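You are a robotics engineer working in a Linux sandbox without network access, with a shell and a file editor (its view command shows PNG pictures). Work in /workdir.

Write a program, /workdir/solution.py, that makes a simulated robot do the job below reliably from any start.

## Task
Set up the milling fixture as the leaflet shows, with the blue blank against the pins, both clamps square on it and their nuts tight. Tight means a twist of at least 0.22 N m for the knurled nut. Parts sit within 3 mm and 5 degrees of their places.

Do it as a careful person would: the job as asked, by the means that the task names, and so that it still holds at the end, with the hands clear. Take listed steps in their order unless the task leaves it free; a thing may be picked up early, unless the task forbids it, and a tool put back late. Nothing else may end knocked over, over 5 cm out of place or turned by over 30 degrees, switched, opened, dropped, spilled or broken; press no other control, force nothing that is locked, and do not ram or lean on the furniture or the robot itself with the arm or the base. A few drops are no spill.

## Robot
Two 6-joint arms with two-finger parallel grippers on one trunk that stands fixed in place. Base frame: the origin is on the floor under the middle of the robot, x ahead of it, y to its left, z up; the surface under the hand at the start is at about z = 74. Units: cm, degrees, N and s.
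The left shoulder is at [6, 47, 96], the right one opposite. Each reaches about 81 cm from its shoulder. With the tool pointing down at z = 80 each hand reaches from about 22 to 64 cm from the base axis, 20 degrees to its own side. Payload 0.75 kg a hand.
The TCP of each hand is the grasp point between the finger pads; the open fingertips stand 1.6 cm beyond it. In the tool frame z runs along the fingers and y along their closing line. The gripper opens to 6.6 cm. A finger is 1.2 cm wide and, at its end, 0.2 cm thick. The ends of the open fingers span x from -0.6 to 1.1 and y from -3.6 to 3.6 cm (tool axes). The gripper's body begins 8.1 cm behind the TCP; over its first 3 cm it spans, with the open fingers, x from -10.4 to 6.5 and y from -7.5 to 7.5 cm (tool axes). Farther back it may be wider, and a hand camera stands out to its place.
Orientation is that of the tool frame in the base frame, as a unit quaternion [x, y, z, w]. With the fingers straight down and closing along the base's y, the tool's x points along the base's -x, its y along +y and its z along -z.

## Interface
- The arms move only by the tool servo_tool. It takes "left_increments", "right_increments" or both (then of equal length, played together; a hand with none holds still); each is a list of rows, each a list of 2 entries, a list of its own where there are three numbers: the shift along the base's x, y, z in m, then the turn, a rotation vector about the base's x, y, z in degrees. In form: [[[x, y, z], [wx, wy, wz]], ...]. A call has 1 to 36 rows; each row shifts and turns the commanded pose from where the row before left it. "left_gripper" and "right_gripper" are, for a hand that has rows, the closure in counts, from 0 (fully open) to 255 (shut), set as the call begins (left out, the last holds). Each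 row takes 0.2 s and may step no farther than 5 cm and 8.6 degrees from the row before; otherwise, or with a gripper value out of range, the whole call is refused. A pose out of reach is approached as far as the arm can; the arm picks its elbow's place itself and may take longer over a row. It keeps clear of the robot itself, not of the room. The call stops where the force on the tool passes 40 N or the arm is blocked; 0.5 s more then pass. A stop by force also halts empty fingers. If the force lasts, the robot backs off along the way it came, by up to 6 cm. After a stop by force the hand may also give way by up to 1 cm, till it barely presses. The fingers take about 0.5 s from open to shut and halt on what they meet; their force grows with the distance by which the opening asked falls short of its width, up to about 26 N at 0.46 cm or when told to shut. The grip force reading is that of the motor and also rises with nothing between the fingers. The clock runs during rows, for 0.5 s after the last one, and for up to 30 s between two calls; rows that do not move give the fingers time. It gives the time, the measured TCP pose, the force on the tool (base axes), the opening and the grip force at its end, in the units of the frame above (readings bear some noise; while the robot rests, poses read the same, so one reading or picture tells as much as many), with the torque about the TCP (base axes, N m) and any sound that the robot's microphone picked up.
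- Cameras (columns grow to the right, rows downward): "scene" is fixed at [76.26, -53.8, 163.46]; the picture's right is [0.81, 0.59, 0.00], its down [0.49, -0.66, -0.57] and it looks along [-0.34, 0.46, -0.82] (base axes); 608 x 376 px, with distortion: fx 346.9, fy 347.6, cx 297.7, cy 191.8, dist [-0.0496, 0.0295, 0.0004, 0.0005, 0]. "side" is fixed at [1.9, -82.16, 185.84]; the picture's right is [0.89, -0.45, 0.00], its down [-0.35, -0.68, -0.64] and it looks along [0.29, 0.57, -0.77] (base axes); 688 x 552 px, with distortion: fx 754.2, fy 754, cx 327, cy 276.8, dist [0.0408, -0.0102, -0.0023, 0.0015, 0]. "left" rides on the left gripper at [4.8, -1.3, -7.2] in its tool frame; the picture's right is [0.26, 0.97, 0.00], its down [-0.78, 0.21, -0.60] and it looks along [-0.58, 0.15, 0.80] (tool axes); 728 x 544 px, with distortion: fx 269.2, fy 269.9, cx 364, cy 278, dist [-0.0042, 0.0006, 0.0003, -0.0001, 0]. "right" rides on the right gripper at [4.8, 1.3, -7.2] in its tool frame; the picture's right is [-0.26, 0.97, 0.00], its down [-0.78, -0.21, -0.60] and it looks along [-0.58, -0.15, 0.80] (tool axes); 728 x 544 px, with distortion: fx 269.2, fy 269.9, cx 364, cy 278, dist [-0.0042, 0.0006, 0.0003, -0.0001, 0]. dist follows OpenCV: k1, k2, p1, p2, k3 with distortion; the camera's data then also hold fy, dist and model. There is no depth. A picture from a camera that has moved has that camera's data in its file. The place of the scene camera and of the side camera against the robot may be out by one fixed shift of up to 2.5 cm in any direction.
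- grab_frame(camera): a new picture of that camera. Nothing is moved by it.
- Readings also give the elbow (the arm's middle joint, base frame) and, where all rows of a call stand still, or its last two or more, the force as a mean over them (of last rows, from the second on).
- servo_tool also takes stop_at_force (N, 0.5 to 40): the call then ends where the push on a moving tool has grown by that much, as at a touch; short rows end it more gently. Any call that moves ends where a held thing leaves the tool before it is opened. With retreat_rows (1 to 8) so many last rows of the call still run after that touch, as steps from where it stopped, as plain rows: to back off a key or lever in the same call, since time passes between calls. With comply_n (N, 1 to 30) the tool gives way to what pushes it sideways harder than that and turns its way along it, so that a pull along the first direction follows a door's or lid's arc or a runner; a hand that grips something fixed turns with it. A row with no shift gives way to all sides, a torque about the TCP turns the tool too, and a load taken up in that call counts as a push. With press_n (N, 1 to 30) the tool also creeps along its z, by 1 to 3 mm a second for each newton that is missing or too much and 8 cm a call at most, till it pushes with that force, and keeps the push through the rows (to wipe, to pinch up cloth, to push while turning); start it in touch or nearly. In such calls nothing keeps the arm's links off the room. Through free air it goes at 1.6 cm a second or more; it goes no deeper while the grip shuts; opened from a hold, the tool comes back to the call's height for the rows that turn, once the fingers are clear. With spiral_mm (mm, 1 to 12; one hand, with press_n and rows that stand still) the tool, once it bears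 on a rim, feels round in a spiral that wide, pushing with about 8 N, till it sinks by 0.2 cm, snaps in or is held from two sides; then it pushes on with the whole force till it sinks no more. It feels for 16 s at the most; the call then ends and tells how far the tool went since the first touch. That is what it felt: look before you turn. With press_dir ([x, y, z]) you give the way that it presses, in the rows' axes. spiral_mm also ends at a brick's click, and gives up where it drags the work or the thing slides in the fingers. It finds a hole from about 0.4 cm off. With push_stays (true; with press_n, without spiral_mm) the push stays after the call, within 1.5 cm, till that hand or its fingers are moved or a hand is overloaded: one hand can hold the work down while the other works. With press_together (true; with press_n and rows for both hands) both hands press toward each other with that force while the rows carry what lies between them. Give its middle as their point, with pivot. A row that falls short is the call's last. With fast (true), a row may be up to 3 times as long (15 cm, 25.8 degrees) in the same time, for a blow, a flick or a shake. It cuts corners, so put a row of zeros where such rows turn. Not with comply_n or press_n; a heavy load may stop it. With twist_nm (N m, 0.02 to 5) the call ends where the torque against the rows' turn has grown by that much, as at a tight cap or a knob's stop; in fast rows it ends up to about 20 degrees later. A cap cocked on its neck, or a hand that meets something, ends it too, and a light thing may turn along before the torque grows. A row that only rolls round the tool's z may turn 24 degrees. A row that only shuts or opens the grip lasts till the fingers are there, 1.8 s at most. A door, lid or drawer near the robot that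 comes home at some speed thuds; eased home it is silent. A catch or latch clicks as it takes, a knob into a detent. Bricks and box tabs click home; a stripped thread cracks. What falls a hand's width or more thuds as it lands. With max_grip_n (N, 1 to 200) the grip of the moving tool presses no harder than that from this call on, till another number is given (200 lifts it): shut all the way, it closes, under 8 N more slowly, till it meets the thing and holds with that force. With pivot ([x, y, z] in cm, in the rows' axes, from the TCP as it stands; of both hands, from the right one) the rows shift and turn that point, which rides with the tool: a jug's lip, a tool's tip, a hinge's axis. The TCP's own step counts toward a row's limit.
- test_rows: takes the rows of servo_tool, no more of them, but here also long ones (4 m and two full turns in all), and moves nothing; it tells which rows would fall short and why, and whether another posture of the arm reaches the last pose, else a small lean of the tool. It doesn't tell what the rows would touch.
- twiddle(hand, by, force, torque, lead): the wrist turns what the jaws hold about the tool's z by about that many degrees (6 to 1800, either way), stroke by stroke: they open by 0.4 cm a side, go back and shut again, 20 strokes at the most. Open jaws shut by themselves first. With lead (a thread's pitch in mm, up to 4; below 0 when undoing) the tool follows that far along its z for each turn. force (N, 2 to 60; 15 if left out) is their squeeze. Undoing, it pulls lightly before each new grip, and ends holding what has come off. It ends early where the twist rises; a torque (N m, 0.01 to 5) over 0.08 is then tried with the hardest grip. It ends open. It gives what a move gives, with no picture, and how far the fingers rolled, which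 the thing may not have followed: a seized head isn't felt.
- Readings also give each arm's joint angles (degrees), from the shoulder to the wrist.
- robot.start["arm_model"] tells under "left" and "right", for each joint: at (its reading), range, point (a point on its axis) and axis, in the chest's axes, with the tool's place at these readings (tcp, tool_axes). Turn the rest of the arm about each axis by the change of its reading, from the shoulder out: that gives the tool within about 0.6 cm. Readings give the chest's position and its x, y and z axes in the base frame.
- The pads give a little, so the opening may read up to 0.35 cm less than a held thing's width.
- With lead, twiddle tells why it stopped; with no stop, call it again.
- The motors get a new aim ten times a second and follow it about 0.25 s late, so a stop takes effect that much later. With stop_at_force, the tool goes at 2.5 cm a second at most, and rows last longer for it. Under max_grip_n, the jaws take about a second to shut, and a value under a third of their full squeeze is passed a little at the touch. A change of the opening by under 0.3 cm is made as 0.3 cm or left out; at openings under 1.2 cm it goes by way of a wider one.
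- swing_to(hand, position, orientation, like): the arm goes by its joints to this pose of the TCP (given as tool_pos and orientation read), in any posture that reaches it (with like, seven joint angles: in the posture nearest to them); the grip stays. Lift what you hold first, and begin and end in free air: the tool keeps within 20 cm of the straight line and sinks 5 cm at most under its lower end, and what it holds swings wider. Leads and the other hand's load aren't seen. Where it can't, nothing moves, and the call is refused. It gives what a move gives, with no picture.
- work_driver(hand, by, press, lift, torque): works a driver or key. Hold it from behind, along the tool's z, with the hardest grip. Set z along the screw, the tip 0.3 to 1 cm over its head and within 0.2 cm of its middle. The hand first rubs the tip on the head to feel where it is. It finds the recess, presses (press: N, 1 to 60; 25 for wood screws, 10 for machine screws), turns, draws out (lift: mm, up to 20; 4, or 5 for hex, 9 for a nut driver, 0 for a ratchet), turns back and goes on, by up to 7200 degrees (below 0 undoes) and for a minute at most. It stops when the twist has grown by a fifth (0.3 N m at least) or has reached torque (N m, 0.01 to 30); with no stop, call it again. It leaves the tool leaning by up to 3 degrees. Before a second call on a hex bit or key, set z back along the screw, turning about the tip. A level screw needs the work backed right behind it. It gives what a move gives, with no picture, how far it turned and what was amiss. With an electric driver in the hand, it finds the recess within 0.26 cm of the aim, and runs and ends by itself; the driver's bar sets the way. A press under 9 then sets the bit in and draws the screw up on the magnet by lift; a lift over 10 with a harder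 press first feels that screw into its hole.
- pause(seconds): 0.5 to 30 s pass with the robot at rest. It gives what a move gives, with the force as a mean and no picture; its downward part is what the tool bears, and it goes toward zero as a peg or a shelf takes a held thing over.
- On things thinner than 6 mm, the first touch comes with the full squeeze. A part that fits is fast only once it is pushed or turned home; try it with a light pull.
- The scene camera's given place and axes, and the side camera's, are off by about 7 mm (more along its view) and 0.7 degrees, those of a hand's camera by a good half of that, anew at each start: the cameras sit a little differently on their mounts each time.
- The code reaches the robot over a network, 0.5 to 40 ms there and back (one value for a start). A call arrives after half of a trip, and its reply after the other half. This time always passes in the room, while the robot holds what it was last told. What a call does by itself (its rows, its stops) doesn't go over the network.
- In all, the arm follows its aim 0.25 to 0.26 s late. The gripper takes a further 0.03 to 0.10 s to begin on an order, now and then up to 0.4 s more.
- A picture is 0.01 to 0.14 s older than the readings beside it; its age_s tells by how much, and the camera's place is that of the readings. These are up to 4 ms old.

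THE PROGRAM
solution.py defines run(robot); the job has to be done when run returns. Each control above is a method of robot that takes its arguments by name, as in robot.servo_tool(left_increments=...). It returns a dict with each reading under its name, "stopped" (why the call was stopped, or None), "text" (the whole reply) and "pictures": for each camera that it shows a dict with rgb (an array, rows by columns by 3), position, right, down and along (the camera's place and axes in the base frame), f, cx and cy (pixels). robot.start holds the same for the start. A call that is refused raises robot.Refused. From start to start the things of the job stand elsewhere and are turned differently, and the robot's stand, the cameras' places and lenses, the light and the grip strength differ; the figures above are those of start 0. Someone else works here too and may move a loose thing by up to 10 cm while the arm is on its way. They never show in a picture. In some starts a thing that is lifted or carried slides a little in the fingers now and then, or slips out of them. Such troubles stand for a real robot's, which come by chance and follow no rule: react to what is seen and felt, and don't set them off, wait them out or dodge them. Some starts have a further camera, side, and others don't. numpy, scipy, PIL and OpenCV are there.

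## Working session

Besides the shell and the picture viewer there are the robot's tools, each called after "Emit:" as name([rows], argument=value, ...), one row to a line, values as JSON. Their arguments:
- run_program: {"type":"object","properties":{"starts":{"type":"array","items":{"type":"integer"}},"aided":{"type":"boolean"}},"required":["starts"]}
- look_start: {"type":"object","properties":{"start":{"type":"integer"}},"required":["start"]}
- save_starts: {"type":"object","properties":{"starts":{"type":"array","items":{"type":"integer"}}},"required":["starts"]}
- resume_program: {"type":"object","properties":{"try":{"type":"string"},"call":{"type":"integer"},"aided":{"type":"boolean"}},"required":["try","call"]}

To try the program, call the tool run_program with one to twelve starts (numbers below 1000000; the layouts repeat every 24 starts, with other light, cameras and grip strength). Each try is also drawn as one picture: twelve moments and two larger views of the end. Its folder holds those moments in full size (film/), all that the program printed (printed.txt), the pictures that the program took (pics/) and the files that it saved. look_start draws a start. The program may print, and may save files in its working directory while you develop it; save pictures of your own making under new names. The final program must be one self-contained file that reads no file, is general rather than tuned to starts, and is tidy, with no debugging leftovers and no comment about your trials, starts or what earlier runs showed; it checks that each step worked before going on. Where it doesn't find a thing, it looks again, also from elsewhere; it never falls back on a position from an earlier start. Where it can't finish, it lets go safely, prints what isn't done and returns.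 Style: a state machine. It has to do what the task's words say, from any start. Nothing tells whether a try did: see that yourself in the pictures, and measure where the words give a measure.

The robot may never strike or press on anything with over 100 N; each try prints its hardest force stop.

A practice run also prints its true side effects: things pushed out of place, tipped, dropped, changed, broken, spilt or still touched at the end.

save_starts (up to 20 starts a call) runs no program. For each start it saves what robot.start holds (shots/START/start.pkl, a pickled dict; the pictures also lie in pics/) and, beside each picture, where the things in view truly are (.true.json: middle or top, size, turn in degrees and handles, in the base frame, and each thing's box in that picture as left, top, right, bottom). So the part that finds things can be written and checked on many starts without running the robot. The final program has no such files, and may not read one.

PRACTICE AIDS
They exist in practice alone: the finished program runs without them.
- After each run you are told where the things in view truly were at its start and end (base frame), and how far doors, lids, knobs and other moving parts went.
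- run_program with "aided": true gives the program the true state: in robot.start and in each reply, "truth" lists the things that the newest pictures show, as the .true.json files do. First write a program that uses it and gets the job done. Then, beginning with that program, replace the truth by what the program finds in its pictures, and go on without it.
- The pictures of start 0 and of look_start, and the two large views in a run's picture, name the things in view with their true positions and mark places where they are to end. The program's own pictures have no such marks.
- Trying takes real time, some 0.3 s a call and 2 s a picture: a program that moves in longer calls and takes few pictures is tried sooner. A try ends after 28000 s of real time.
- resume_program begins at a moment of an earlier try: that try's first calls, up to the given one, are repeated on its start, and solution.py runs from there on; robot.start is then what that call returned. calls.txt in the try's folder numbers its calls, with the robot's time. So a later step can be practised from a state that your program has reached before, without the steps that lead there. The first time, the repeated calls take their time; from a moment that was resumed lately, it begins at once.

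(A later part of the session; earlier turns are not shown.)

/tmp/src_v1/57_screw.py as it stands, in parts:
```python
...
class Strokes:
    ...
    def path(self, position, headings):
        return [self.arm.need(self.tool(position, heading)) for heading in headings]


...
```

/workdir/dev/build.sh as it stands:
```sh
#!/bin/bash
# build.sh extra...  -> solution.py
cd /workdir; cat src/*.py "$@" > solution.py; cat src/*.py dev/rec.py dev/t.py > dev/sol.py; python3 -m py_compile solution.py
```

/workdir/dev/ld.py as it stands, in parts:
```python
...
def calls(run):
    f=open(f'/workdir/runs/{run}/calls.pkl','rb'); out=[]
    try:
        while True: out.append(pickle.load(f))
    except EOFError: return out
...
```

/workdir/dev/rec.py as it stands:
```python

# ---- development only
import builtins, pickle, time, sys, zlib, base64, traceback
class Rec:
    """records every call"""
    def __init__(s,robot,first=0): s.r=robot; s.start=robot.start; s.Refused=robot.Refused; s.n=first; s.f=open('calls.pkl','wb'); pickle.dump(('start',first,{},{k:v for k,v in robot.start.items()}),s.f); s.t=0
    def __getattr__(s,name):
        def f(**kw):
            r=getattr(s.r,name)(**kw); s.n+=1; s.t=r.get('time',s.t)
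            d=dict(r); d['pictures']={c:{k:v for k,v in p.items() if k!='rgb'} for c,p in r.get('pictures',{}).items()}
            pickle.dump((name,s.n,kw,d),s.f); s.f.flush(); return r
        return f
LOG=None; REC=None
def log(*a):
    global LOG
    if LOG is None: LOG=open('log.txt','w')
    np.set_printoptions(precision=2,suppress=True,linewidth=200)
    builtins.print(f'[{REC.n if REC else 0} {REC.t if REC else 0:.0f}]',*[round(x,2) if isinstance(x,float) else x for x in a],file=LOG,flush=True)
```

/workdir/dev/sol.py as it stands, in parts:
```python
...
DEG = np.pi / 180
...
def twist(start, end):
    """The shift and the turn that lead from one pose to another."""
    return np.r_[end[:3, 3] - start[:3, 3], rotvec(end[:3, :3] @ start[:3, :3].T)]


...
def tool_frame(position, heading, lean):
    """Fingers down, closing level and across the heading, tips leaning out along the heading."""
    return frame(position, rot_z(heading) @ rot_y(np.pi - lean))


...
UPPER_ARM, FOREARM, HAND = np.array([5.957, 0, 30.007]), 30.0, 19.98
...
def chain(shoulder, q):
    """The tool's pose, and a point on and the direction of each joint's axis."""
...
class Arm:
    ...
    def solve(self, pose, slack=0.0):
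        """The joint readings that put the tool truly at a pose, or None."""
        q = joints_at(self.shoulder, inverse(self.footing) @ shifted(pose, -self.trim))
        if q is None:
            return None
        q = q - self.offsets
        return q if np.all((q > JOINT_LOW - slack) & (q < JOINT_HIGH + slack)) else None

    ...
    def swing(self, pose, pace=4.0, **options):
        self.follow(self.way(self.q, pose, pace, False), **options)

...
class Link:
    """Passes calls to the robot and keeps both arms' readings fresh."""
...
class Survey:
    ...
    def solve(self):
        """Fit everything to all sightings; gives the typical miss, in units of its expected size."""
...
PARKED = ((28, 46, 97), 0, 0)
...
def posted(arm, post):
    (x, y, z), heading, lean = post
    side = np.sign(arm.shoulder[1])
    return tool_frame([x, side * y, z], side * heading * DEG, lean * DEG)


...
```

```bash
cd /workdir; grep -n "=====" runs/023_start32/log.txt | cut -c1-200; sed -n '/===== 2/,/TROUBLE/p' runs/023_start32/log.txt | cut -c1-200; cat dev/sheet.py dev/an.py; cat dev/ld.py
```

```text
2:[58 81] ===== 0 button [35.47 12.94 75.36] left cost 2.4 open 2.8/2.5 pick [35.51 12.94 77.29] h-0 l18 drop [43.67 14.38 78.66] h-15 l18  cpu 1
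6:[66 112] ===== 0 button [26.82 15.45 75.36] left cost 1.0 open 2.8/2.5 pick [27.15 15.26 77.08] h-30 l0 drop [44.   14.3  78.45] h-15 l0  cpu 0
16:[82 134] ===== 1 button [31.86 44.95 75.37] left cost 1.2 open 2.8/2.5 pick [32.24 44.95 77.09] h-0 l0 drop [41.93 10.11 78.45] h-45 l0  cpu 1
29:[101 160] ===== 2 button [29.94 15.49 74.73] left cost 9.5 open 2.8/2.8 pick [31.03 14.97 75.77] h-26 l0 drop [29.46  2.89 75.74] h-67 l0 RELAY cpu 2
36:[114 182] ===== 2 button [28.81  4.21 74.67] right cost 2.5 open 2.8/2.5 pick [29.34  2.92 75.94] h112 l40 drop [42.47  6.06 78.11] h-165 l-50  cpu 0
[101 160] ===== 2 button [29.94 15.49 74.73] left cost 9.5 open 2.8/2.8 pick [31.03 14.97 75.77] h-26 l0 drop [29.46  2.89 75.74] h-67 l0 RELAY cpu 2
[103 166]  see PICK button 0.59 [ 0.2 -0.5 -0.5] 0.3 trim [0. 0. 0.]
[106 170]  took [-0.2  0.6 -0. ] w 1.25
[109 176]  held 0.48 [-0.3  0.1  0.4] [ 0.   2.1 -0.2] trim [0. 0. 0.] w 1.25 
[110 177]  aligned [-0.4 -0.2 -0.2] [0.2 0.1 0. ] F [ 2.6 -5.9 -2.8]
[111 179]  brought [-1.6  2.2  2.8] [ 0.5  0.2 -0.3] F [-4.1  5.5  7.7]
[114 182]  see CHECK button 0.59 [-1.8  2.1 -0.2] -0.3 trim [0. 0. 0.]
[114 182] ===== 2 button [28.81  4.21 74.67] right cost 2.5 open 2.8/2.5 pick [29.34  2.92 75.94] h112 l40 drop [42.47  6.06 78.11] h-165 l-50  cpu 0
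[117 192]  see PICK button 0.80 [-0.9  1.8 -0.8] 0.0 trim [0. 0. 0.]
[119 195]  took [ 0.8 -0.1  0. ] w 1.22
[122 202]  held 0.50 [-1.7  0.   2.1] [-0.  -2.3 -0. ] trim [ 0.8 -0.1  0.5] w 1.22 
[123 205]  aligned [ 0.1 -0.8 -0.7] [-0.2  0.2 -0. ] F [1.5 1.  0.9]
[124 206]  brought [1.  0.4 1.3] [ 0.2 -0.  -0. ] F [-1.9 -5.7  4.2]
[125 206]  held 0.57 [-0.1  0.   0.1] [-0.  -0.5 -0. ] trim [ 0.8 -0.   0.6] w 1.22 
[125 206]  entered [0.8 0.5 9.8] [ 0.   0.4 -0. ] F [-1.9 -5.7  4.2]
[126 208]  brought [2.  1.2 6.9] [ 0.2 -0.7  0. ] F [-0.3 -0.4  5.7]
[129 210]  see PLACED1 button 0.22 [ 0.  -0.  -4.3] 0.0
[137 231]  see PLACED3 button 0.19 [-0.1 -0.1 -4.7] 0.0
[137 231] PRINT check: the button is not where it was put
[137 231] check -> SEARCH
[167 268] !!! TROUBLE search no button is to be seen
import sys,glob,cv2,numpy as np
# sheet.py run first_call last_call [cols] [scale]
run,a,b=sys.argv[1],int(sys.argv[2]),int(sys.argv[3]); cols=int(sys.argv[4]) if len(sys.argv)>4 else 6; sc=float(sys.argv[5]) if len(sys.argv)>5 else 4/cols
fs=[f for f in sorted(glob.glob(f'/workdir/runs/{run}/dbg_*.jpg')) if a<=int(f.split('dbg_')[1][:4])<=b]
ims=[cv2.resize(cv2.imread(f),(int(406*sc),int(406*sc)),interpolation=cv2.INTER_AREA) for f in fs]
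while len(ims)%cols: ims.append(ims[0]*0)
cv2.imwrite('/tmp/m.png',np.vstack([np.hstack(ims[i:i+cols]) for i in range(0,len(ims),cols)])); print(len(fs))
# an.py run... : anomalies only
import sys,re
for run in sys.argv[1:]:
    print('#####',run); head=None; last=None; rep=0
    for l in open(f'/workdir/runs/{run}/log.txt'):
        l=l.rstrip(); show=False
        if '=====' in l: head=l; show='DRAG' in l
        elif '!!!' in l or 'Traceback' in l or 'Error' in l or 'search ->' in l or 'STOP' in l or 'NOTE' in l or ('PRINT' in l and 'not done' in l) or re.search('PRINT (check: the .* is not|choose|tighten: the nut has)',l): show=True
        else:
            m=re.search(r'(held|see \w+ \w+) (-?[\d.]+) \[([^\]]*)\]',l)
            if m:
                v=[abs(float(x)) for x in m.group(3).split()]; show=float(m.group(2))<.4 or max(v)>3.5
        if show:
            if head and head is not l: print(re.sub(r' open \S+| cpu \d+','',head)[:150]); 
            head=None; print('  ',l[:135])
import sys,pickle,glob,json; sys.path.insert(0,'/workdir/dev')
import sol as S
from sol import *
np.set_printoptions(precision=2,suppress=True,linewidth=200)
def calls(run):
    f=open(f'/workdir/runs/{run}/calls.pkl','rb'); out=[]
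    try:
        while True: out.append(pickle.load(f))
    except EOFError: return out
def getview(path):
    v=View.__new__(View); v.__dict__.update(pickle.load(open(path+'.pkl','rb'))); v.field=None
    if 'fingers' not in v.__dict__: v.fingers=fingers_at(v.tool,v.opening)
    return v
def joint_log(run,side,first=None):
    C=calls(run)
    class R: start=C[0][3] if first is None else first; Refused=KeyError
    l=Link(R()); a=l.arms[side]; rows=[]
    for name,n,kw,r in C[1:]:
        if name=='swing_to' and kw['hand']==side: a.aim=from_quaternion(kw['position'],kw['orientation'])
        for s,w in kw.get(side+'_increments',[]): a.aim=twisted(a.aim,np.r_[np.array(s)*100,np.array(w)*DEG])
        if 'time' in r:
            l.reading=r; a.update()
            if side+'_increments' in kw: rows.append((n,len(kw[side+'_increments']),joints_at(a.shoulder,a.aim)/DEG,a.q/DEG,a.force))
    return rows

def draw(view,shape,pose,bodies=(),half=60,scale=3.4,centre=None,col=(0,255,0)):
    c=view.project(carry(pose,shape.middle)) if centre is None else np.array(centre,float)
    M=np.array([[scale,0,(half-c[0])*scale],[0,scale,(half-c[1])*scale]]); n=int(2*half*scale)
    im=cv2.warpAffine(view.rgb,M,(n,n),flags=cv2.INTER_CUBIC)
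    t=Trace(view,shape,pose,bodies)
    for p in t.pixels@M[:,:2].T+M[:,2]: cv2.circle(im,(int(p[0]*16),int(p[1]*16)),18,col,-1,cv2.LINE_AA,4)
    return im
def sheet(ims,cols,out='/tmp/m.png'):
    ims=list(ims); H=max(i.shape[0] for i in ims);W=max(i.shape[1] for i in ims)
    ims=[cv2.copyMakeBorder(i,0,H-i.shape[0],0,W-i.shape[1],0) for i in ims]
    while len(ims)%cols: ims.append(ims[0]*0)
    cv2.imwrite(out,np.vstack([np.hstack(ims[i:i+cols]) for i in range(0,len(ims),cols)])[...,::-1])
def label(im,t):
    cv2.putText(im,t,(4,16),0,.5,(0,0,0),3); cv2.putText(im,t,(4,16),0,.5,(255,255,0),1); return im
def picture(run,n,side): 
    return cv2.imread(f'/workdir/runs/{run}/pics/{n:03d}_{side}.png')[...,::-1].copy()
def surveyed(run):
    link,survey,views=S.load(open(sorted(glob.glob(f'/workdir/runs/{run}/state_*.pkz'))[0],'rb').read())
    for side in ('left','right'):
        fs=sorted(glob.glob(f'/workdir/runs/{run}/pics/*_{side}.png'))[1:]
        for v,f in zip([v for v in views if v.arm.side==side],fs): v.rgb=cv2.imread(f)[...,::-1].copy(); v.field=None
    return link,survey,views

def frames(run):
    """call number -> (picture dict with rgb, reading before it)"""
    C=calls(run); fs=sorted(f for f in glob.glob(f'/workdir/runs/{run}/pics/*.png') if not f.split('/')[-1].startswith('000')); out={}; k=0; reading=C[0][3]
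    for name,n,kw,r in C[1:]:
        if 'left_tool_pos' in r: reading=r
        if name=='grab_frame': out[n]=(fs[k],r['pictures'][kw['camera']],kw['camera'],reading); k+=1
    return out
def state_before(run,n):
    f=[f for f in sorted(glob.glob(f'/workdir/runs/{run}/state_*.pkz')) if int(f.split('state_')[1][:4])<=n][-1]
    return S.load(open(f,'rb').read())
def view_at(job,F,n,target=None):
    f,p,side,reading=F[n]; arm=job.link.arms[side]; job.link.reading=reading; arm.update(); arm.trim=np.zeros(3)
    job.link.picture=lambda c:dict(p,rgb=cv2.imread(f)[...,::-1].copy()); sl=time.sleep; time.sleep=lambda t:0
    v=job.hands[arm].look(arm.pose[:3,3] if target is None else target); time.sleep=sl; v.n=n; return v
def wmap(W,arms=(),extra=(),sc=5,text=''):
    im=np.full((75*sc,130*sc,3),255,np.uint8)
    P=lambda p:np.int32(np.c_[(65-p[:,1])*sc,(85-p[:,0])*sc])
    cv2.polylines(im,[P(W.outline.reshape(-1,2))],True,(150,120,60))
    col=dict(button=(0,0,0),pin=(0,160,160),post=(200,150,0),blank=(0,0,255),clamp=(60,60,60),nut=(0,150,0),washer=(200,0,200))
    for t in W.things:
        c=carry(t.pose,t.shape.corners); h=cv2.convexHull(P(c))
        if t.kind in col: cv2.fillConvexPoly(im,h,col[t.kind])
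        else: cv2.polylines(im,[h],True,(100,100,100))
        if t.kind in PEGS and not is_upright(t.pose) or t.kind=='clamp': cv2.line(im,*map(tuple,P(carry(t.pose,[[0,0,1.8],[0,0,7]] if t.kind in PEGS else [[0,0,0],[-5,0,0]])).tolist()),(255,0,0))
    for sh,p in extra: cv2.polylines(im,[cv2.convexHull(P(carry(p,sh.corners)))],True,(255,0,0))
    for a in arms:
        for r in (59,70): cv2.circle(im,tuple(P(a.shoulder[None])[0].tolist()),r*sc,(200,200,200))
    return label(im,text)
```

```bash
cd /workdir; sed -n 1,15p runs/023_start32/log.txt | cut -c1-250; python3 dev/sheet.py 023_start32 58 137 6
```

```text
[58 81] survey -> CHOOSE [44.66 10.4  76.4 ] [('leaflet', 66.0, 21.9, 87.3), ('stand', 43.4, 37.4, 75.0), ('board', 37.6, -18.6, 74.8), ('blank', 65.0, -10.5, 74.6), ('clamp', 41.9, -6.9, 74.6), ('clamp', 47.6, -17.5, 74.6), ('nut', 30.8, -19.8, 74.9
[58 81] ===== 0 button [35.47 12.94 75.36] left cost 2.4 open 2.8/2.5 pick [35.51 12.94 77.29] h-0 l18 drop [43.67 14.38 78.66] h-15 l18  cpu 1
[60 102]  see PICK button 0.03 [ 3.8 -0.3  0.1] 0.0 trim [ 0.   0.3 -0. ]
[60 102] pick -> SEARCH
[66 112] search -> CHOOSE [44.66 10.4  76.4 ] [('button', 26.8, 15.4, 75.4), ('button', 31.9, 45.0, 75.4), ('button', 29.9, 15.5, 74.7)]
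[66 112] ===== 0 button [26.82 15.45 75.36] left cost 1.0 open 2.8/2.5 pick [27.15 15.26 77.08] h-30 l0 drop [44.   14.3  78.45] h-15 l0  cpu 0
[68 117]  see PICK button 0.77 [ 0.  -0.1 -0.6] 0.0 trim [0. 0. 0.]
[70 120]  took [-1.   0.6  0.2] w 1.25
[73 125]  held 0.37 [0.4 0.  0.2] [ 0.  -1.1 -0. ] trim [0.3 0.  0.1] w 1.22 [0.37]
[76 128]  aligned [ 0.1  1.3 -0.3] [ 0.2 -0.  -0. ] F [ 2.3 -2.6 -2.2]
[77 130]  brought [ 0.2 -0.1  0.9] [-0.   0.1 -0. ] F [0.8 0.6 2.7]
[78 130]  held 0.38 [-0.2  0.   0.4] [ 0.   2.5 -0. ] trim [ 0.   0.2 -0.1] w 1.25 [0.45]
[78 130]  entered [-0.6  0.2  9. ] [0.6 2.5 0. ] F [0.8 0.6 2.7]
[79 132]  brought [ 0.  -0.   0.3] [0.1 0.2 0. ] F [ 4.  -3.7 -1.9]
[82 134]  see PLACED1 button 0.49 [ 0.  -0.1  0.1] 0.0
19
```

View /tmp/m.png

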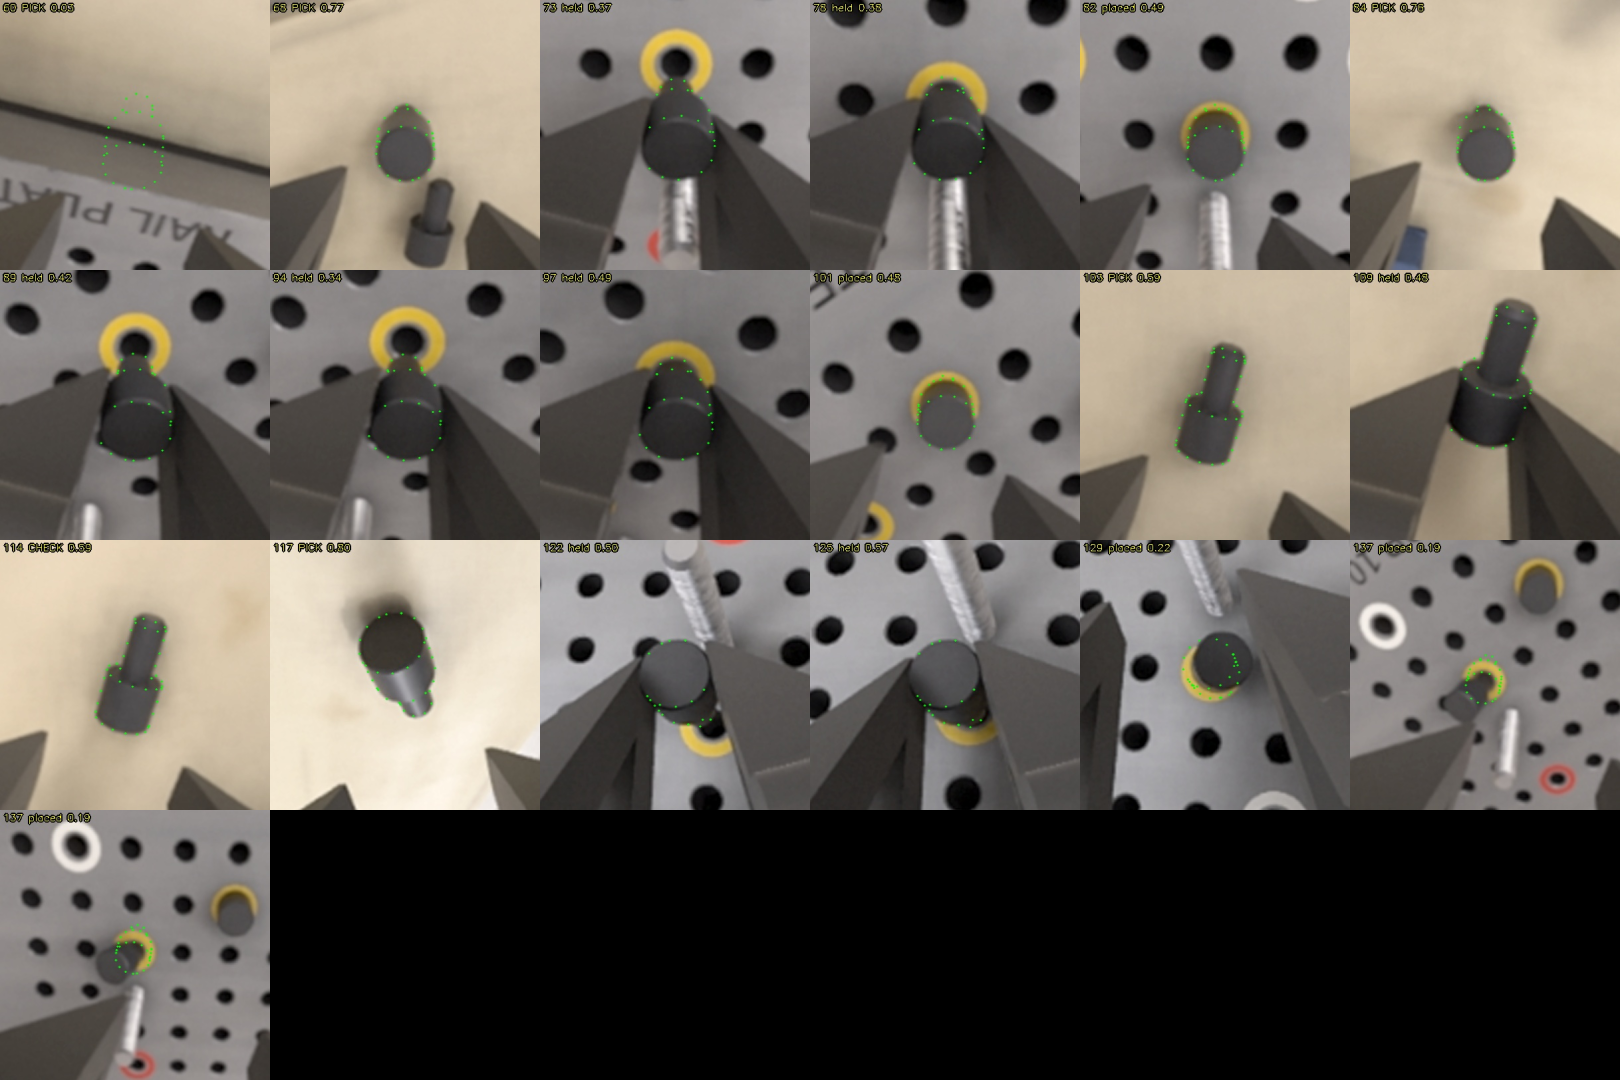

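```bash
cd /workdir; sed -n '/===== 7/,$p' runs/023_start25/log.txt | cut -c1-170 | head -90
```

```text
[212 329] ===== 7 post [65.55 25.37 75.88] left cost 10.1 open 2.8/2.8 pick [65.33 25.43 77.55] h-15 l30 drop [50.09 -0.38 78.52] h-15 l30 RELAY cpu 3
[214 336]  see PICK post 0.81 [-0.1  0.7 -0.6] 0.0 trim [0. 0. 0.]
[216 339]  took [-1.2  1.4  0.1] w 1.26
[219 345]  held 0.73 [-0.5 -0.1  0.4] [-0.1  3.3  0. ] trim [ 0.3 -0.4 -0.1] w 1.26 
[220 347]  aligned [ 0.  -0.1  2. ] [ 0.  -0.1  0. ] F [ 4.7 -4.8 -2.5]
[221 348]  brought [ 0.8 -0.7  4. ] [-0.1 -0.3  0. ] F [-3.4  3.5  5.4]
[223 349]  held 0.66 [ 0.1 -0.1 -0.2] [ 0.  -0.1 -0. ] trim [ 0.1  0.  -0.1] w 1.26 
[223 349]  aligned [0.4 0.2 1.4] [-0.1 -0.5 -0. ] F [ 3.6 -3.7 -3.2]
[224 351]  brought [ 0.6 -0.6  4.2] [-0.2 -0.4  0. ] F [-5.5  6.8  4.4]
[226 352]  held 0.65 [-0.   0.   0.1] [ 0.   0.1 -0. ] trim [0.1 0.  0.3] w 1.26 
[226 352]  aligned [0.4 0.1 1.4] [ 0.1 -0.4 -0. ] F [ 2.1 -2.7 -2.8]
[227 354]  brought [ 0.2 -0.2  0.1] [ 0.2 -0.1 -0. ] F [-5.8  6.6  2.1]
[228 354]  held 0.71 [-0.1 -0.  -0.4] [-0.1 -1.3  0.1] trim [-0.   0.  -0.3] w 1.26 
[228 354]  entered [ 0.5 -0.3  8.4] [-0.1 -1.3 -0. ] F [-5.8  6.6  2.1]
[229 355]  brought [ 0.   0.2 -0.1] [ 0.1 -0.1 -0. ] F [-5.1  6.6  1.7]
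[232 358]  see PLACED1 post 0.81 [ 0.  -0.1  0.5] 0.0
[232 358] ===== 7 post [50.31 -0.44 76.85] right cost 3.8 open 2.8/2.5 pick [49.09 -0.76 77.93] h-165 l-50 drop [59.94 -5.74 78.28] h-105 l-50  cpu 1
[236 374]  see PICK post 0.76 [ 0.7  0.4 -1.8] 0.0 trim [-0.5  0.2 -0. ]
[240 379]  took [ 4.6 -0.1 -1.6] w 1.26
[245 397]  held 0.70 [ 0.4 -0.4 -1.8] [-0.2 -0.6 -0.2] trim [-0.1 -0.1 -0.4] w 1.26 
[248 400]  aligned [-0.7  0.3 -1.3] [ 0.2 -0.1  0. ] F [ 7.9  3.3 -3.3]
[249 401]  brought [0.5 0.4 3.4] [ 0.7 -0.4  0. ] F [-10.6  -6.1   8.2]
[251 402]  held 0.70 [-1.  -0.2  1.1] [-0.3 -1.8 -0.3] trim [-0.1 -0.1 -0.5] w 1.26 
[253 404]  aligned [-0.  -2.3 -0.6] [ 0.1 -0.2 -0. ] F [-4.1 -3.8  2. ]
[254 405]  brought [0.1 0.2 2.1] [ 0.4 -0.6  0. ] F [-8.  -5.2  4.2]
[255 405]  held 0.69 [ 0.2 -0.1 -0. ] [-0.  1.  0.] trim [-0.3  0.2 -0.4] w 1.26 
[255 405]  entered [-0.1  1.1 10.9] [ 1.4 -0.8  0. ] F [-8.  -5.2  4.2]
[256 406]  brought [0.1 1.3 7.3] [ 1.  -0.4 -0. ] F [-11.2  -8.7   8.1]
[259 409]  see PLACED1 post 0.56 [0.1 0.  0.7] 0.0
[259 409] ===== DRAG blank [ 70.1  -40.85  74.62] right 1.29 [ 68.65 -46.84  77.05] h0 l25 [-5.97 -0.57  0.  ]
[261 416]  see DRAG blank 0.75 [ 1.5 -0.4 -2. ] 0.2 trim [0. 0. 0.]
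[263 422]  press [-58.5   0.9   0. ] None
[265 424] drag -> SEARCH
[271 433] search -> CHOOSE [55.31 -0.48 76.27] [('blank', 66.0, -41.3, 74.3)]
[271 433] ===== 8 blank [ 66.04 -41.35  74.33] right cost 6.4 open 5.2/4.9 pick [ 66.34 -40.84  75.78] h60 l35 drop [52.91 -0.07 79.51] h90 l35  cpu 0
[273 439]  see PICK blank 0.94 [0.  0.8 0.6] 0.0 trim [0. 0. 0.]
[275 441]  took [-0.8 -0.7  0.8] w 3.74
[278 447]  held 0.74 [-9.6 -0.4  5.2] [-0.3 -0.6 -0.2] trim [0. 0. 0.] w 3.74 
[281 451]  aligned [1.3 1.1 4.1] [ 0.5 -0.1 -0.3] F [ 5.6  5.4 -5.1]
[282 452]  brought [1.1 1.6 2.5] [ 0.6 -0.1 -0.3] F [0.7 0.7 1.5]
[285 455]  brought [1.2 2.8 5.8] [ 0.6 -0.8  0. ] F [-2.  -0.7  4.1]
[286 456]  brought [3.  0.2 1.5] [ 0.5 -0.6 -0.1] F [3.4 1.4 6.4]
[290 459]  see PLACED1 blank 0.88 [-1.  -8.4  0. ] -0.1
[296 469]  see PLACED3 blank 0.81 [-1. -8.  0.] -0.1
[296 469] !!! TROUBLE check the blank does not sit in its place
[296 469] PRINT check: the blank does not sit in its place
[298 471] recover -> CHOOSE
[298 471] ===== DRAG blank [52.8  -1.47 78.07] right 10.33 [52.73 -1.54 80.49] h44 l32 [ 1.23 -2.74  0.  ]
[300 474]  see DRAG blank 0.89 [ 0.5 -0.1 -0.3] 0.1 trim [ 0.1 -0.1  0. ]
[302 479]  press [  9.  -17.   -0.5] None
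[304 481] drag -> SEARCH
[307 487]  at [ 1.1 -0.2 -4.6]
[335 522] !!! TROUBLE search no blank is to be seen
[335 522] PRINT search: no blank is to be seen
[337 532] recover -> CHOOSE
[337 532] choose -> SEARCH
[361 559] !!! TROUBLE search no blank is to be seen
[361 559] PRINT search: no blank is to be seen
[363 568] recover -> CHOOSE
[363 568] choose -> SEARCH
[387 594] !!! TROUBLE search no blank is to be seen
[387 594] PRINT search: no blank is to be seen
[389 605] recover -> CHOOSE
[389 605] choose -> SEARCH
[413 632] !!! TROUBLE search no blank is to be seen
[413 632] PRINT search: no blank is to be seen
[413 632] PRINT not done: a blank is not in its place
[413 632] PRINT not done: a clamp is not in its place
[413 632] PRINT not done: a clamp is not in its place
[413 632] PRINT not done: a washer is not in its place
[413 632] PRINT not done: a washer is not in its place
[413 632] PRINT not done: a nut is not in its place
[413 632] PRINT not done: a nut is not in its place
[413 632] finish -> DONE
```

```bash
cd /workdir; python3 dev/sheet.py 023_start25 273 296 4; cat src/30_shapes.py | sed -n '/^class Trace/,$p'
```

```text
5
class Trace:
    """A shape's outline in a picture, and how it moves when the shape does."""

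    def __init__(self, view, shape, pose, bodies=()):
        self.view = view
        points, tangents = shape.outline(carry(inverse(pose), view.eye))
        points, tangents = carry(pose, points), tangents @ pose[:3, :3].T
        seen = in_sight(view, points, bodies)
        self.points, self.share = points[seen], seen.mean()
        self.pixels = view.project(self.points)
        self.along = unit(view.project(self.points + 0.01 * tangents[seen]) - self.pixels)
        self.normals = self.along[:, ::-1] * [1, -1]

    def motion(self, freedoms, pivot):
        """Pixels moved per unit of each freedom: freedom by point by axis."""
        moved = self.points + 0.01 * (freedoms[:, None, :3] + np.cross(freedoms[:, None, 3:], self.points - pivot))
        return (self.view.project(moved) - self.pixels) / 0.01

    def support(self, pixels):
        """How well edges in the picture bear out each point, from -1 to 1."""
        x, y = self.normals.T
        return (sample(edge_field(self.view), pixels, 0) * np.stack([x * x - y * y, 2 * x * y], axis=1)).sum(axis=-1)

    def steps(self, offsets):
        """The change of colour across the outline, at offsets along its normals."""
        across = np.r_[offsets - 0.6, offsets + 0.6][:, None, None] * self.normals[:, None, None]
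        along = np.array([-1.0, 0, 1.0])[:, None] * self.along[:, None, None]
        colours = sample(self.view.rgb.astype(np.float32), self.pixels[:, None, None] + across + along, 0).mean(axis=2)
        step = np.linalg.norm(colours[:, :len(offsets)] - colours[:, len(offsets):], axis=-1)
        return step / (step.max(axis=1, keepdims=True) + 0.06 * (colours.mean(axis=(1, 2))[:, None] + 25))


def traces_of(shape, pose, views, bodies):
    return [trace for trace in (Trace(view, shape, pose, bodies) for view in views) if len(trace.points) >= 8]


def support_of(traces):
    return np.concatenate([trace.support(trace.pixels) for trace in traces]).mean() if traces else 0.0


def moved(pose, step, pivot):
    return frame(pivot + step[:3], rot(step[3:])) @ shifted(pose, -pivot)


def search(shape, pose, views, freedoms, bodies=(), pivot=None):
    """The best supported pose within one unit of each freedom (a row of shift and turn)."""
    pivot = carry(pose, shape.middle) if pivot is None else pivot
    traces = traces_of(shape, pose, views, bodies)
    if not traces:
        return pose
    motions = [trace.motion(freedoms, pivot) for trace in traces]
    counts = np.max([np.linalg.norm(motion, axis=2).mean(axis=1) for motion in motions], axis=0) / 1.2
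    counts = np.ceil(counts / max(1, (np.prod(2 * counts + 1) / 4000) ** (1 / len(counts)))).astype(int)
    grid = np.array(list(itertools.product(*[np.linspace(-1, 1, 2 * count + 1) for count in counts])))
    total = sum(trace.support(trace.pixels + np.tensordot(grid, motion, 1)).sum(axis=1)
                for trace, motion in zip(traces, motions))
    total = total / sum(len(trace.points) for trace in traces) - 0.02 * (grid ** 2).sum(axis=1)
    return moved(pose, grid[total.argmax()] @ freedoms, pivot)


def refine(shape, pose, views, freedoms, bodies=(), pivot=None):
    """Fit a pose that is right to about two pixels; gives it with its support."""
    pivot = carry(pose, shape.middle) if pivot is None else pivot
    offsets, total = np.arange(-3.5, 3.6, 0.5), np.zeros(len(freedoms))
    for width in (1.5, 1.0):
        traces = traces_of(shape, pose, views, bodies)
        if not traces:
            return pose, 0.0
        design = np.vstack([(trace.motion(freedoms, pivot) * trace.normals).sum(axis=2).T for trace in traces])
        steps = np.vstack([trace.steps(offsets) for trace in traces]) ** 3
        change = np.zeros(len(freedoms))
        for _ in range(10):
            weights = steps * np.exp(-0.5 * ((offsets - (design @ change)[:, None]) / width) ** 2)
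            mass = weights.sum(axis=1) + 1e-9
            weighted = design.T * mass / (mass + 0.5)
            change = np.linalg.solve(weighted @ design + 8 * np.eye(len(change)),
                                     weighted @ (weights @ offsets / mass) - 8 * total)
        pose, total = moved(pose, change @ freedoms, pivot), total + change
    return pose, support_of(traces_of(shape, pose, views, bodies))


def fit_shape(shape, pose, views, coarse, fine, bodies, pivot=None):
    """Search within coarse freedoms and refine within fine ones; a long shape is also tried along its length."""
    def fit_from(start):
        for span in (1, 0.35):
            start = search(shape, start, views, coarse * span, bodies, pivot)
        return refine(shape, start, views, fine, bodies, pivot)

    best, sizes = fit_from(pose), np.ptp(shape.corners, axis=0)
    if sizes.max() > 3 * np.median(sizes):
        along = np.r_[3.5 * best[0][:3, sizes.argmax()], 0, 0, 0]
        other = fit_from(search(shape, best[0], views, along[None], bodies))
        best = other if other[1] > best[1] + 0.03 else best
    return best


def level_freedoms(shift, turn=0.0, rise=0.0):
    sizes = np.array([shift, shift, rise, 0, 0, turn])
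    return np.diag(sizes)[sizes > 0]
```

View /tmp/m.png

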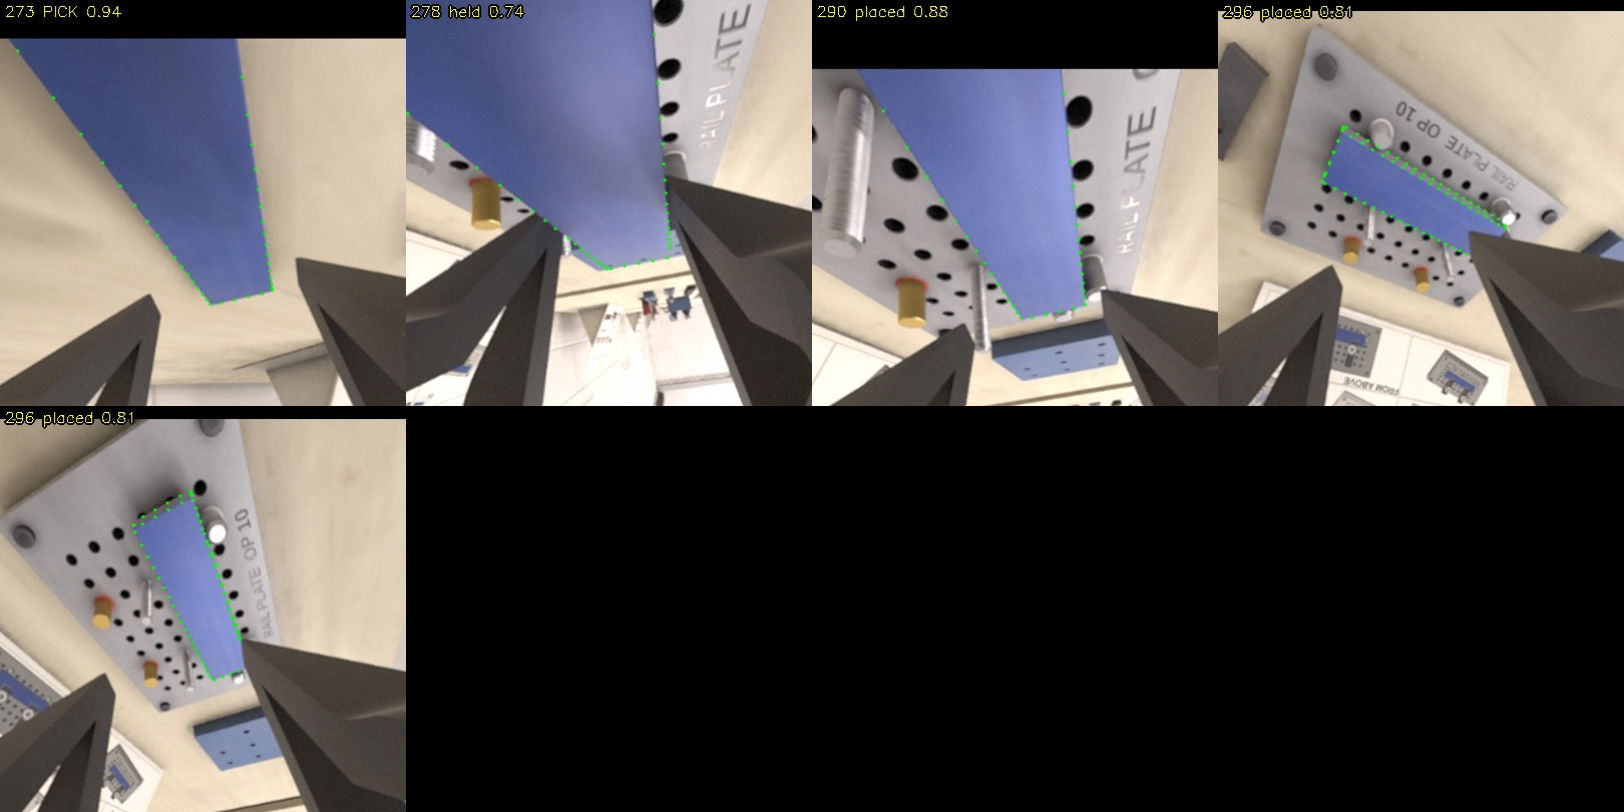

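```bash
cd /workdir; sed -n '/===== 5/,$p' runs/023_start27/log.txt | cut -c1-170 | head -40
```

```text
[161 255] ===== 5 pin [29.99 36.83 74.33] left cost 9.3 open 2.8/2.8 pick [29.77 36.91 75.37] h-20 l0 drop [28.79 -0.91 75.71] h-23 l0 RELAY cpu 2
[163 262]  see PICK pin 0.55 [0.5 3.5 3.3] 4.0 trim [0. 0. 0.]
[167 266]  took [ 2.   0.7 -0. ] w 1.25
[170 273]  held 0.64 [-0.1 -0.   1.7] [-0.   2.   0.1] trim [0. 0. 0.] w 1.22 
[172 275]  aligned [ 0.5 -0.6 -0.8] [-0.1 -0.3  0.2] F [ 0.6 -3.1 -1.8]
[173 277]  brought [-1.   0.5  2. ] [-0.1 -0.2  0. ] F [0.1 1.2 9.2]
[176 279]  see CHECK pin 0.51 [-1.3  0.2 -0.4] -0.2 trim [0. 0. 0.]
[176 279] ===== 5 pin [28.87 -0.97 74.63] left cost 1.8 open 2.8/2.5 pick [27.72 -0.49 75.66] h-23 l50 drop [39.22  3.39 78.46] h-150 l-40  cpu 0
[177 284]  at [ 0.1  0.3 43.4]
[178 284]  see PICK pin 0.67 [0.2 0.  1.6] 0.1 trim [0. 0. 0.]
[182 288] !!! TROUBLE pick the fingers missed the pin
[182 288] PRINT pick: the fingers missed the pin
[185 291] recover -> SEARCH
[192 306] search -> CHOOSE [45.15  9.87 76.37] [('pin', 28.8, -1.0, 74.6)]
[192 306] ===== 5 pin [28.81 -0.99 74.62] left cost 1.8 open 2.8/2.5 pick [27.66 -0.52 75.65] h-22 l50 drop [39.22  3.39 78.46] h-150 l-40  cpu 0
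[194 315]  at [-0.9 -0.1 43.8]
[195 315]  see PICK pin 0.65 [1.2 0.1 0.5] -0.7 trim [0. 0. 0.]
[199 320] !!! TROUBLE pick the fingers missed the pin
[199 320] PRINT pick: the fingers missed the pin
[202 322] recover -> SEARCH
[209 337] search -> CHOOSE [45.15  9.87 76.37] [('pin', 28.8, -1.0, 74.7)]
[209 337] ===== 5 pin [28.8  -1.03 74.66] left cost 1.8 open 2.8/2.5 pick [27.65 -0.58 75.69] h-21 l50 drop [39.22  3.39 78.46] h-150 l-40  cpu 0
[211 346]  at [-1.1  1.5 44.5]
[212 346]  see PICK pin 0.66 [0.8 0.5 1.1] -1.3 trim [0. 0. 0.]
[216 351] !!! TROUBLE pick the fingers missed the pin
[216 351] PRINT pick: the fingers missed the pin
[219 354] recover -> SEARCH
[221 362]  at [-4.   0.4 -1. ]
[226 368] search -> CHOOSE [45.15  9.87 76.37] [('pin', 28.8, -1.0, 74.7)]
[226 368] ===== 5 pin [28.82 -0.98 74.67] left cost 1.8 open 2.8/2.5 pick [27.67 -0.5  75.7 ] h-23 l50 drop [39.22  3.39 78.46] h-150 l-40  cpu 0
[228 378]  at [-1.2 -0.1 43.8]
[229 378]  see PICK pin 0.67 [0.9 0.2 0.6] 0.2 trim [0. 0. 0.]
[233 382] !!! TROUBLE pick the fingers missed the pin
[233 382] PRINT pick: the fingers missed the pin
[236 385] recover -> SEARCH
[243 400] search -> CHOOSE [45.15  9.87 76.37] [('pin', 28.8, -1.0, 74.7)]
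[243 400] ===== 5 pin [28.81 -0.99 74.65] left cost 1.8 open 2.8/2.5 pick [27.65 -0.52 75.68] h-22 l50 drop [39.22  3.39 78.46] h-150 l-40  cpu 0
[245 409]  at [-2.1 -0.1 43.4]
[246 409]  see PICK pin 0.63 [ 2.   0.2 -0.1] -0.3 trim [0. 0. 0.]
[250 414] !!! TROUBLE pick the fingers missed the pin
```

```bash
cd /workdir; cat dev/cl.py; python3 dev/cl.py 023_start27 176 184 left | cut -c1-260; python3 - <<'E'
import sys; sys.path.insert(0,'dev')
from ld import *
C=calls('023_start27')
for name,n,kw,r in C[177:183]:
    if 'text' in r: print(n,r['text'][:700].replace('\n',' | '),'\n')
E
```

```text
import sys; sys.path.insert(0,'/workdir/dev')
from ld import *
run,a,b,side=sys.argv[1],int(sys.argv[2]),int(sys.argv[3]),sys.argv[4]
for name,n,kw,r in calls(run)[1:]:
    if a<=n<=b and 'time' in r:
        k={x:(len(v) if 'incr' in x else v) for x,v in kw.items() if x not in('position','orientation','like','hand')}
        print(n,name[:5],list(k.values()),r['time'],r[side+'_tool_pos'],np.array(r[side+'_joint angles'])[[0,1,3,4,5,6]],r[side+'_force'],r[side+'_ft_torque'],r[side+'_width'],r[side+'_gripper_force'],(r['stopped'] or '')[:60],[l for l in r['text'].split('\n') if 'sound' in l or 'heard' in l])
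177 servo [19, 147] 283.7 [27.81, -0.43, 83.11] [ 79.7  33.8 103.  -78.8  41.5 116. ] [-0.4, -0.3, 2.4] [0.04, 0.0, 0.06] 2.84 0.1  []
179 servo [10] 286.0 [27.81, -0.33, 82.76] [ 79.7  34.2 103.1 -79.3  41.5 116.5] [-0.1, -0.1, 2.9] [0.09, 0.09, 0.05] 2.84 0.1  []
180 servo [1] 286.7 [27.82, -0.33, 82.75] [ 79.7  34.2 103.1 -79.3  41.5 116.5] [-0.1, 0.8, 2.3] [0.06, 0.07, 0.05] 2.84 0.1  []
181 servo [1] 287.5 [27.82, -0.32, 82.74] [ 79.7  34.2 103.1 -79.3  41.5 116.5] [0.2, 1.1, 4.0] [0.06, 0.07, 0.06] 2.84 0.0  []
182 servo [1, 255] 288.4 [27.85, -0.31, 82.65] [ 79.7  34.3 103.1 -79.4  41.5 116.6] [1.3, 1.2, 3.7] [0.08, 0.18, -0.02] 0.0 23.6  []
183 swing [] 289.1 [27.87, -0.26, 82.65] [ 79.7  34.3 103.1 -79.2  41.7 116.5] [-0.3, 2.0, -0.2] [-0.03, 0.06, -0.07] 0.0 23.9  []
184 servo [1, 158] 290.1 [27.83, -0.41, 82.73] [ 79.7  34.3 103.1 -79.7  41.4 116.6] [-0.2, -1.2, -0.6] [0.01, -0.02, 0.03] 2.51 0.0  []
177 time: 283.7 | left_tool_pos: [27.81, -0.43, 83.11] | left_orientation: [0.205, 0.88, -0.07, 0.423] | left_force: [-0.4, -0.3, 2.4] | left_ft_torque: [0.04, 0.0, 0.06] | left_width: 2.84 | left_gripper_force: 0.1 | left_joint angles: [79.7, 33.8, 0.0, 103.0, -78.8, 41.5, 116.0] | left_elbow: [9.9, 25.7, 117.61] | left hand out of reach, approached as far as the arm can: row 17 (row 17: the arm would meet the robot's body; short by 1.0 cm and 0.0 degrees) | right_tool_pos: [27.85, -46.0, 96.88] | right_orientation: [0.018, 1.0, -0.012, 0.001] | right_force: [-0.3, -0.7, 0.8] | right_ft_torque: [-0.04, 0.01, 0.03] | right_width: 2.54 | right_gripper_force: 0.1 | right_joint angles: [3.8, -24.0, 0.0, 131.4, -1.4, 72.6, 6.3] | ri 

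178 taken 

179 time: 286.0 | left_tool_pos: [27.81, -0.33, 82.76] | left_orientation: [0.206, 0.88, -0.069, 0.423] | left_force: [-0.1, -0.1, 2.9] | left_ft_torque: [0.09, 0.09, 0.05] | left_width: 2.84 | left_gripper_force: 0.1 | left_joint angles: [79.7, 34.2, 0.0, 103.1, -79.3, 41.5, 116.5] | left_elbow: [9.9, 25.59, 117.5] | left hand out of reach, approached as far as the arm can: row 7 (row 7: the arm would meet the robot's body; short by 0.9 cm and 0.0 degrees) | right_tool_pos: [27.85, -46.0, 96.88] | right_orientation: [0.018, 1.0, -0.012, 0.001] | right_force: [-1.0, 0.0, 0.5] | right_ft_torque: [0.01, 0.02, 0.03] | right_width: 2.54 | right_gripper_force: 0.1 | right_joint angles: [3.8, -24.0, 0.0, 131.4, -1.4, 72.6, 6.3] | righ 

180 time: 286.7 | left_tool_pos: [27.82, -0.33, 82.75] | left_orientation: [0.206, 0.88, -0.069, 0.423] | left_force: [-0.1, 0.8, 2.3] | left_ft_torque: [0.06, 0.07, 0.05] | left_width: 2.84 | left_gripper_force: 0.1 | left_joint angles: [79.7, 34.2, 0.0, 103.1, -79.3, 41.5, 116.5] | left_elbow: [9.9, 25.59, 117.5] | right_tool_pos: [27.85, -46.0, 96.88] | right_orientation: [0.018, 1.0, -0.012, 0.001] | right_force: [0.4, 0.2, -0.7] | right_ft_torque: [-0.01, -0.01, 0.02] | right_width: 2.54 | right_gripper_force: 0.0 | right_joint angles: [3.8, -24.0, 0.0, 131.4, -1.4, 72.6, 6.3] | right_elbow: [-0.71, -47.4, 125.81] | left joints allow a turn about the tool's z of: [20.0, 0.0] | chest position: [-0.0, 0.02, 96.0] | chest axes: [[ 

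181 time: 287.5 | left_tool_pos: [27.82, -0.32, 82.74] | left_orientation: [0.206, 0.88, -0.069, 0.422] | left_force: [0.2, 1.1, 4.0] | left_mean force: [0.56, -0.15, 2.67] | left_ft_torque: [0.06, 0.07, 0.06] | left_width: 2.84 | left_gripper_force: 0.0 | left_joint angles: [79.7, 34.2, 0.0, 103.1, -79.3, 41.5, 116.5] | left_elbow: [9.9, 25.59, 117.5] | right_tool_pos: [27.85, -46.0, 96.88] | right_orientation: [0.018, 1.0, -0.012, 0.001] | right_force: [0.8, -0.9, 0.9] | right_mean force: [0.38, -0.17, 0.14] | right_ft_torque: [0.0, -0.01, -0.01] | right_width: 2.54 | right_gripper_force: 0.0 | right_joint angles: [3.8, -24.0, 0.0, 131.4, -1.4, 72.6, 6.3] | right_elbow: [-0.71, -47.4, 125.81] | left joints allow a turn about the t 

182 time: 288.4 | left_tool_pos: [27.85, -0.31, 82.65] | left_orientation: [0.206, 0.88, -0.068, 0.423] | left_force: [1.3, 1.2, 3.7] | left_mean force: [0.65, 0.73, 3.05] | left_ft_torque: [0.08, 0.18, -0.02] | left_width: 0.0 | left_gripper_force: 23.6 | left_joint angles: [79.7, 34.3, 0.0, 103.1, -79.4, 41.5, 116.6] | left_elbow: [9.92, 25.48, 117.43] | right_tool_pos: [27.85, -46.0, 96.88] | right_orientation: [0.018, 1.0, -0.012, 0.001] | right_force: [-0.3, -0.1, -0.4] | right_mean force: [0.25, -0.04, 0.29] | right_ft_torque: [0.02, -0.02, 0.05] | right_width: 2.54 | right_gripper_force: 0.0 | right_joint angles: [3.8, -24.0, 0.0, 131.4, -1.4, 72.6, 6.3] | right_elbow: [-0.71, -47.4, 125.81] | left joints allow a turn about t 
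```

```bash
cd /workdir; cat > dev/x30.py <<'E'
def run(robot):
    link=Link(robot); arm=link.arms['left']; rng=np.random.default_rng(0); out=[]
    link.arms['right'].swing(posted(link.arms['right'],PARKED))
    arm.swing(tool_frame([40,20,92],-30*DEG,10*DEG))
    n=0
    while n<260:
        p=[rng.uniform(20,45),rng.uniform(-25,56),rng.uniform(75.5,82) if rng.random()<.7 else rng.uniform(82,95)]
        T=tool_frame(p,rng.uniform(-np.pi,np.pi),rng.uniform(0,50)*DEG); q=arm.solve(T)
        w=T[:3,3]-HAND*T[:3,2]
        if q is None or w[0]>21: continue
        n+=1
        rows=[]; last=arm.aim
        for f in np.linspace(0,1,9)[1:]:
            P=chain(arm.shoulder,arm.q+(q-arm.q)*f)[0]; s=twist(last,P); last=P
            rows.append([list(s[:3]/100),list(s[3:]/DEG)])
        try: r=robot.test_rows(left_increments=rows); t=r['text']
        except robot.Refused as e: t='REF '+str(e)
        out.append((T,q,t))
    pickle.dump(out,open('body.pkl','wb')); print(list(r.keys()))
E
bash dev/build.sh dev/rec.py dev/t.py dev/x30.py; python3 - <<'E'
import sys; sys.path.insert(0,'/workdir/dev')
from ld import *
C=calls('023_start27'); print(C[177][3].keys())
E
```

```text
dict_keys(['stopped', 'text', 'time', 'left_tool_pos', 'left_orientation', 'left_force', 'left_ft_torque', 'left_width', 'left_gripper_force', 'left_joint angles', 'left_elbow', 'left hand out of reach, approached as far as the arm can', 'right_tool_pos', 'right_orientation', 'right_force', 'right_ft_torque', 'right_width', 'right_gripper_force', 'right_joint angles', 'right_elbow', "left joints allow a turn about the tool's z of", 'chest position', 'chest axes', 'pictures'])
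```

Emit:
resume_program(try="023_start27", call=0)

```text
refused: call: 1 to 391 in that try
```

Emit:
resume_program(try="023_start27", call=1)

```text
start 27: the program crashed; ended at 1 s after 0 calls; force stops 0; side effects: none; picture: runs/024_start27/film.png
truly, at the start (base frame, cm): rest button middle [54.5, 31.4, 75.3], turned -118.0 degrees; rest button middle [28.9, 3.8, 75.3], turned -70.0 degrees; rest button middle [32.6, 12.1, 75.3], turned 59.0 degrees; locating pin middle [53.6, 44.8, 75.8], turned 129.0 degrees; locating pin middle [41.5, 38.0, 76.6], turned -105.0 degrees; locating pin middle [29.9, 37.1, 74.7], turned -106.0 degrees; heel post middle [31.6, 23.8, 75.9], turned -135.0 degrees; heel post middle [56.0, 21.1, 75.9], turned -37.0 degrees; blued blank middle [59.9, -21.4, 74.6], turned -162.0 degrees; strap clamp middle [50.9, -7.6, 74.6], turned -86.0 degrees; thick washer middle [35.5, -17.6, 75.9], turned -104.0 degrees; strap clamp middle [45.0, -14.1, 74.6], turned -111.0 degrees; thick washer middle [34.1, -23.5, 75.9], turned -104.0 degrees; knurled nut middle [46.2, -24.9, 74.8], turned 75.0 degrees; knurled nut middle [42.6, -34.6, 74.8], turned -151.0 degrees; pin stand middle [41.5, 38.0, 75.1], turned -105.0 degrees
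truly, at the end (base frame, cm): rest button middle [54.5, 31.4, 75.3], turned -118.0 degrees; rest button middle [28.9, 3.8, 75.3], turned -70.0 degrees; rest button middle [32.6, 12.1, 75.3], turned 59.0 degrees; locating pin middle [53.6, 44.8, 75.8], turned 129.0 degrees; locating pin middle [41.5, 38.0, 76.6], turned -105.0 degrees; locating pin middle [29.9, 37.1, 74.7], turned -106.0 degrees; heel post middle [31.6, 23.8, 75.9], turned -135.0 degrees; heel post middle [56.0, 21.1, 75.9], turned -37.0 degrees; blued blank middle [59.9, -21.4, 74.6], turned -162.0 degrees; strap clamp middle [50.9, -7.6, 74.6], turned -86.0 degrees; thick washer middle [35.5, -17.6, 75.9], turned -104.0 degrees; strap clamp middle [45.0, -14.1, 74.6], turned -111.0 degrees; thick washer middle [34.1, -23.5, 75.9], turned -104.0 degrees; knurled nut middle [46.2, -24.9, 74.8], turned 75.0 degrees; knurled nut middle [42.6, -34.6, 74.8], turned -151.0 degrees; pin stand middle [41.5, 38.0, 75.1], turned -105.0 degrees
Traceback (most recent call last):
  File "solution.py", line 2146, in run
    link=Link(robot); arm=link.arms['left']; rng=np.random.default_rng(0); out=[]
  File "solution.py", line 358, in __init__
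    self.arms = {side: Arm(self, side) for side in ("left", "right")}
                       ~~~^^^^^^^^^^^^
  File "solution.py", line 155, in __init__
    model, picture = start["arm_model"][side], start["pictures"][side]
                                               ~~~~~~~~~~~~~~~~~^^^^^^
KeyError: 'left'
```

```bash
cd /workdir; sed -i "s|    link=Link(robot); arm|    robot.start=pickle.load(open('/workdir/runs/023_start27/calls.pkl','rb'))[3]; link=Link(robot); arm|" dev/x30.py; bash dev/build.sh dev/rec.py dev/t.py dev/x30.py
```

```text
(no output)
```

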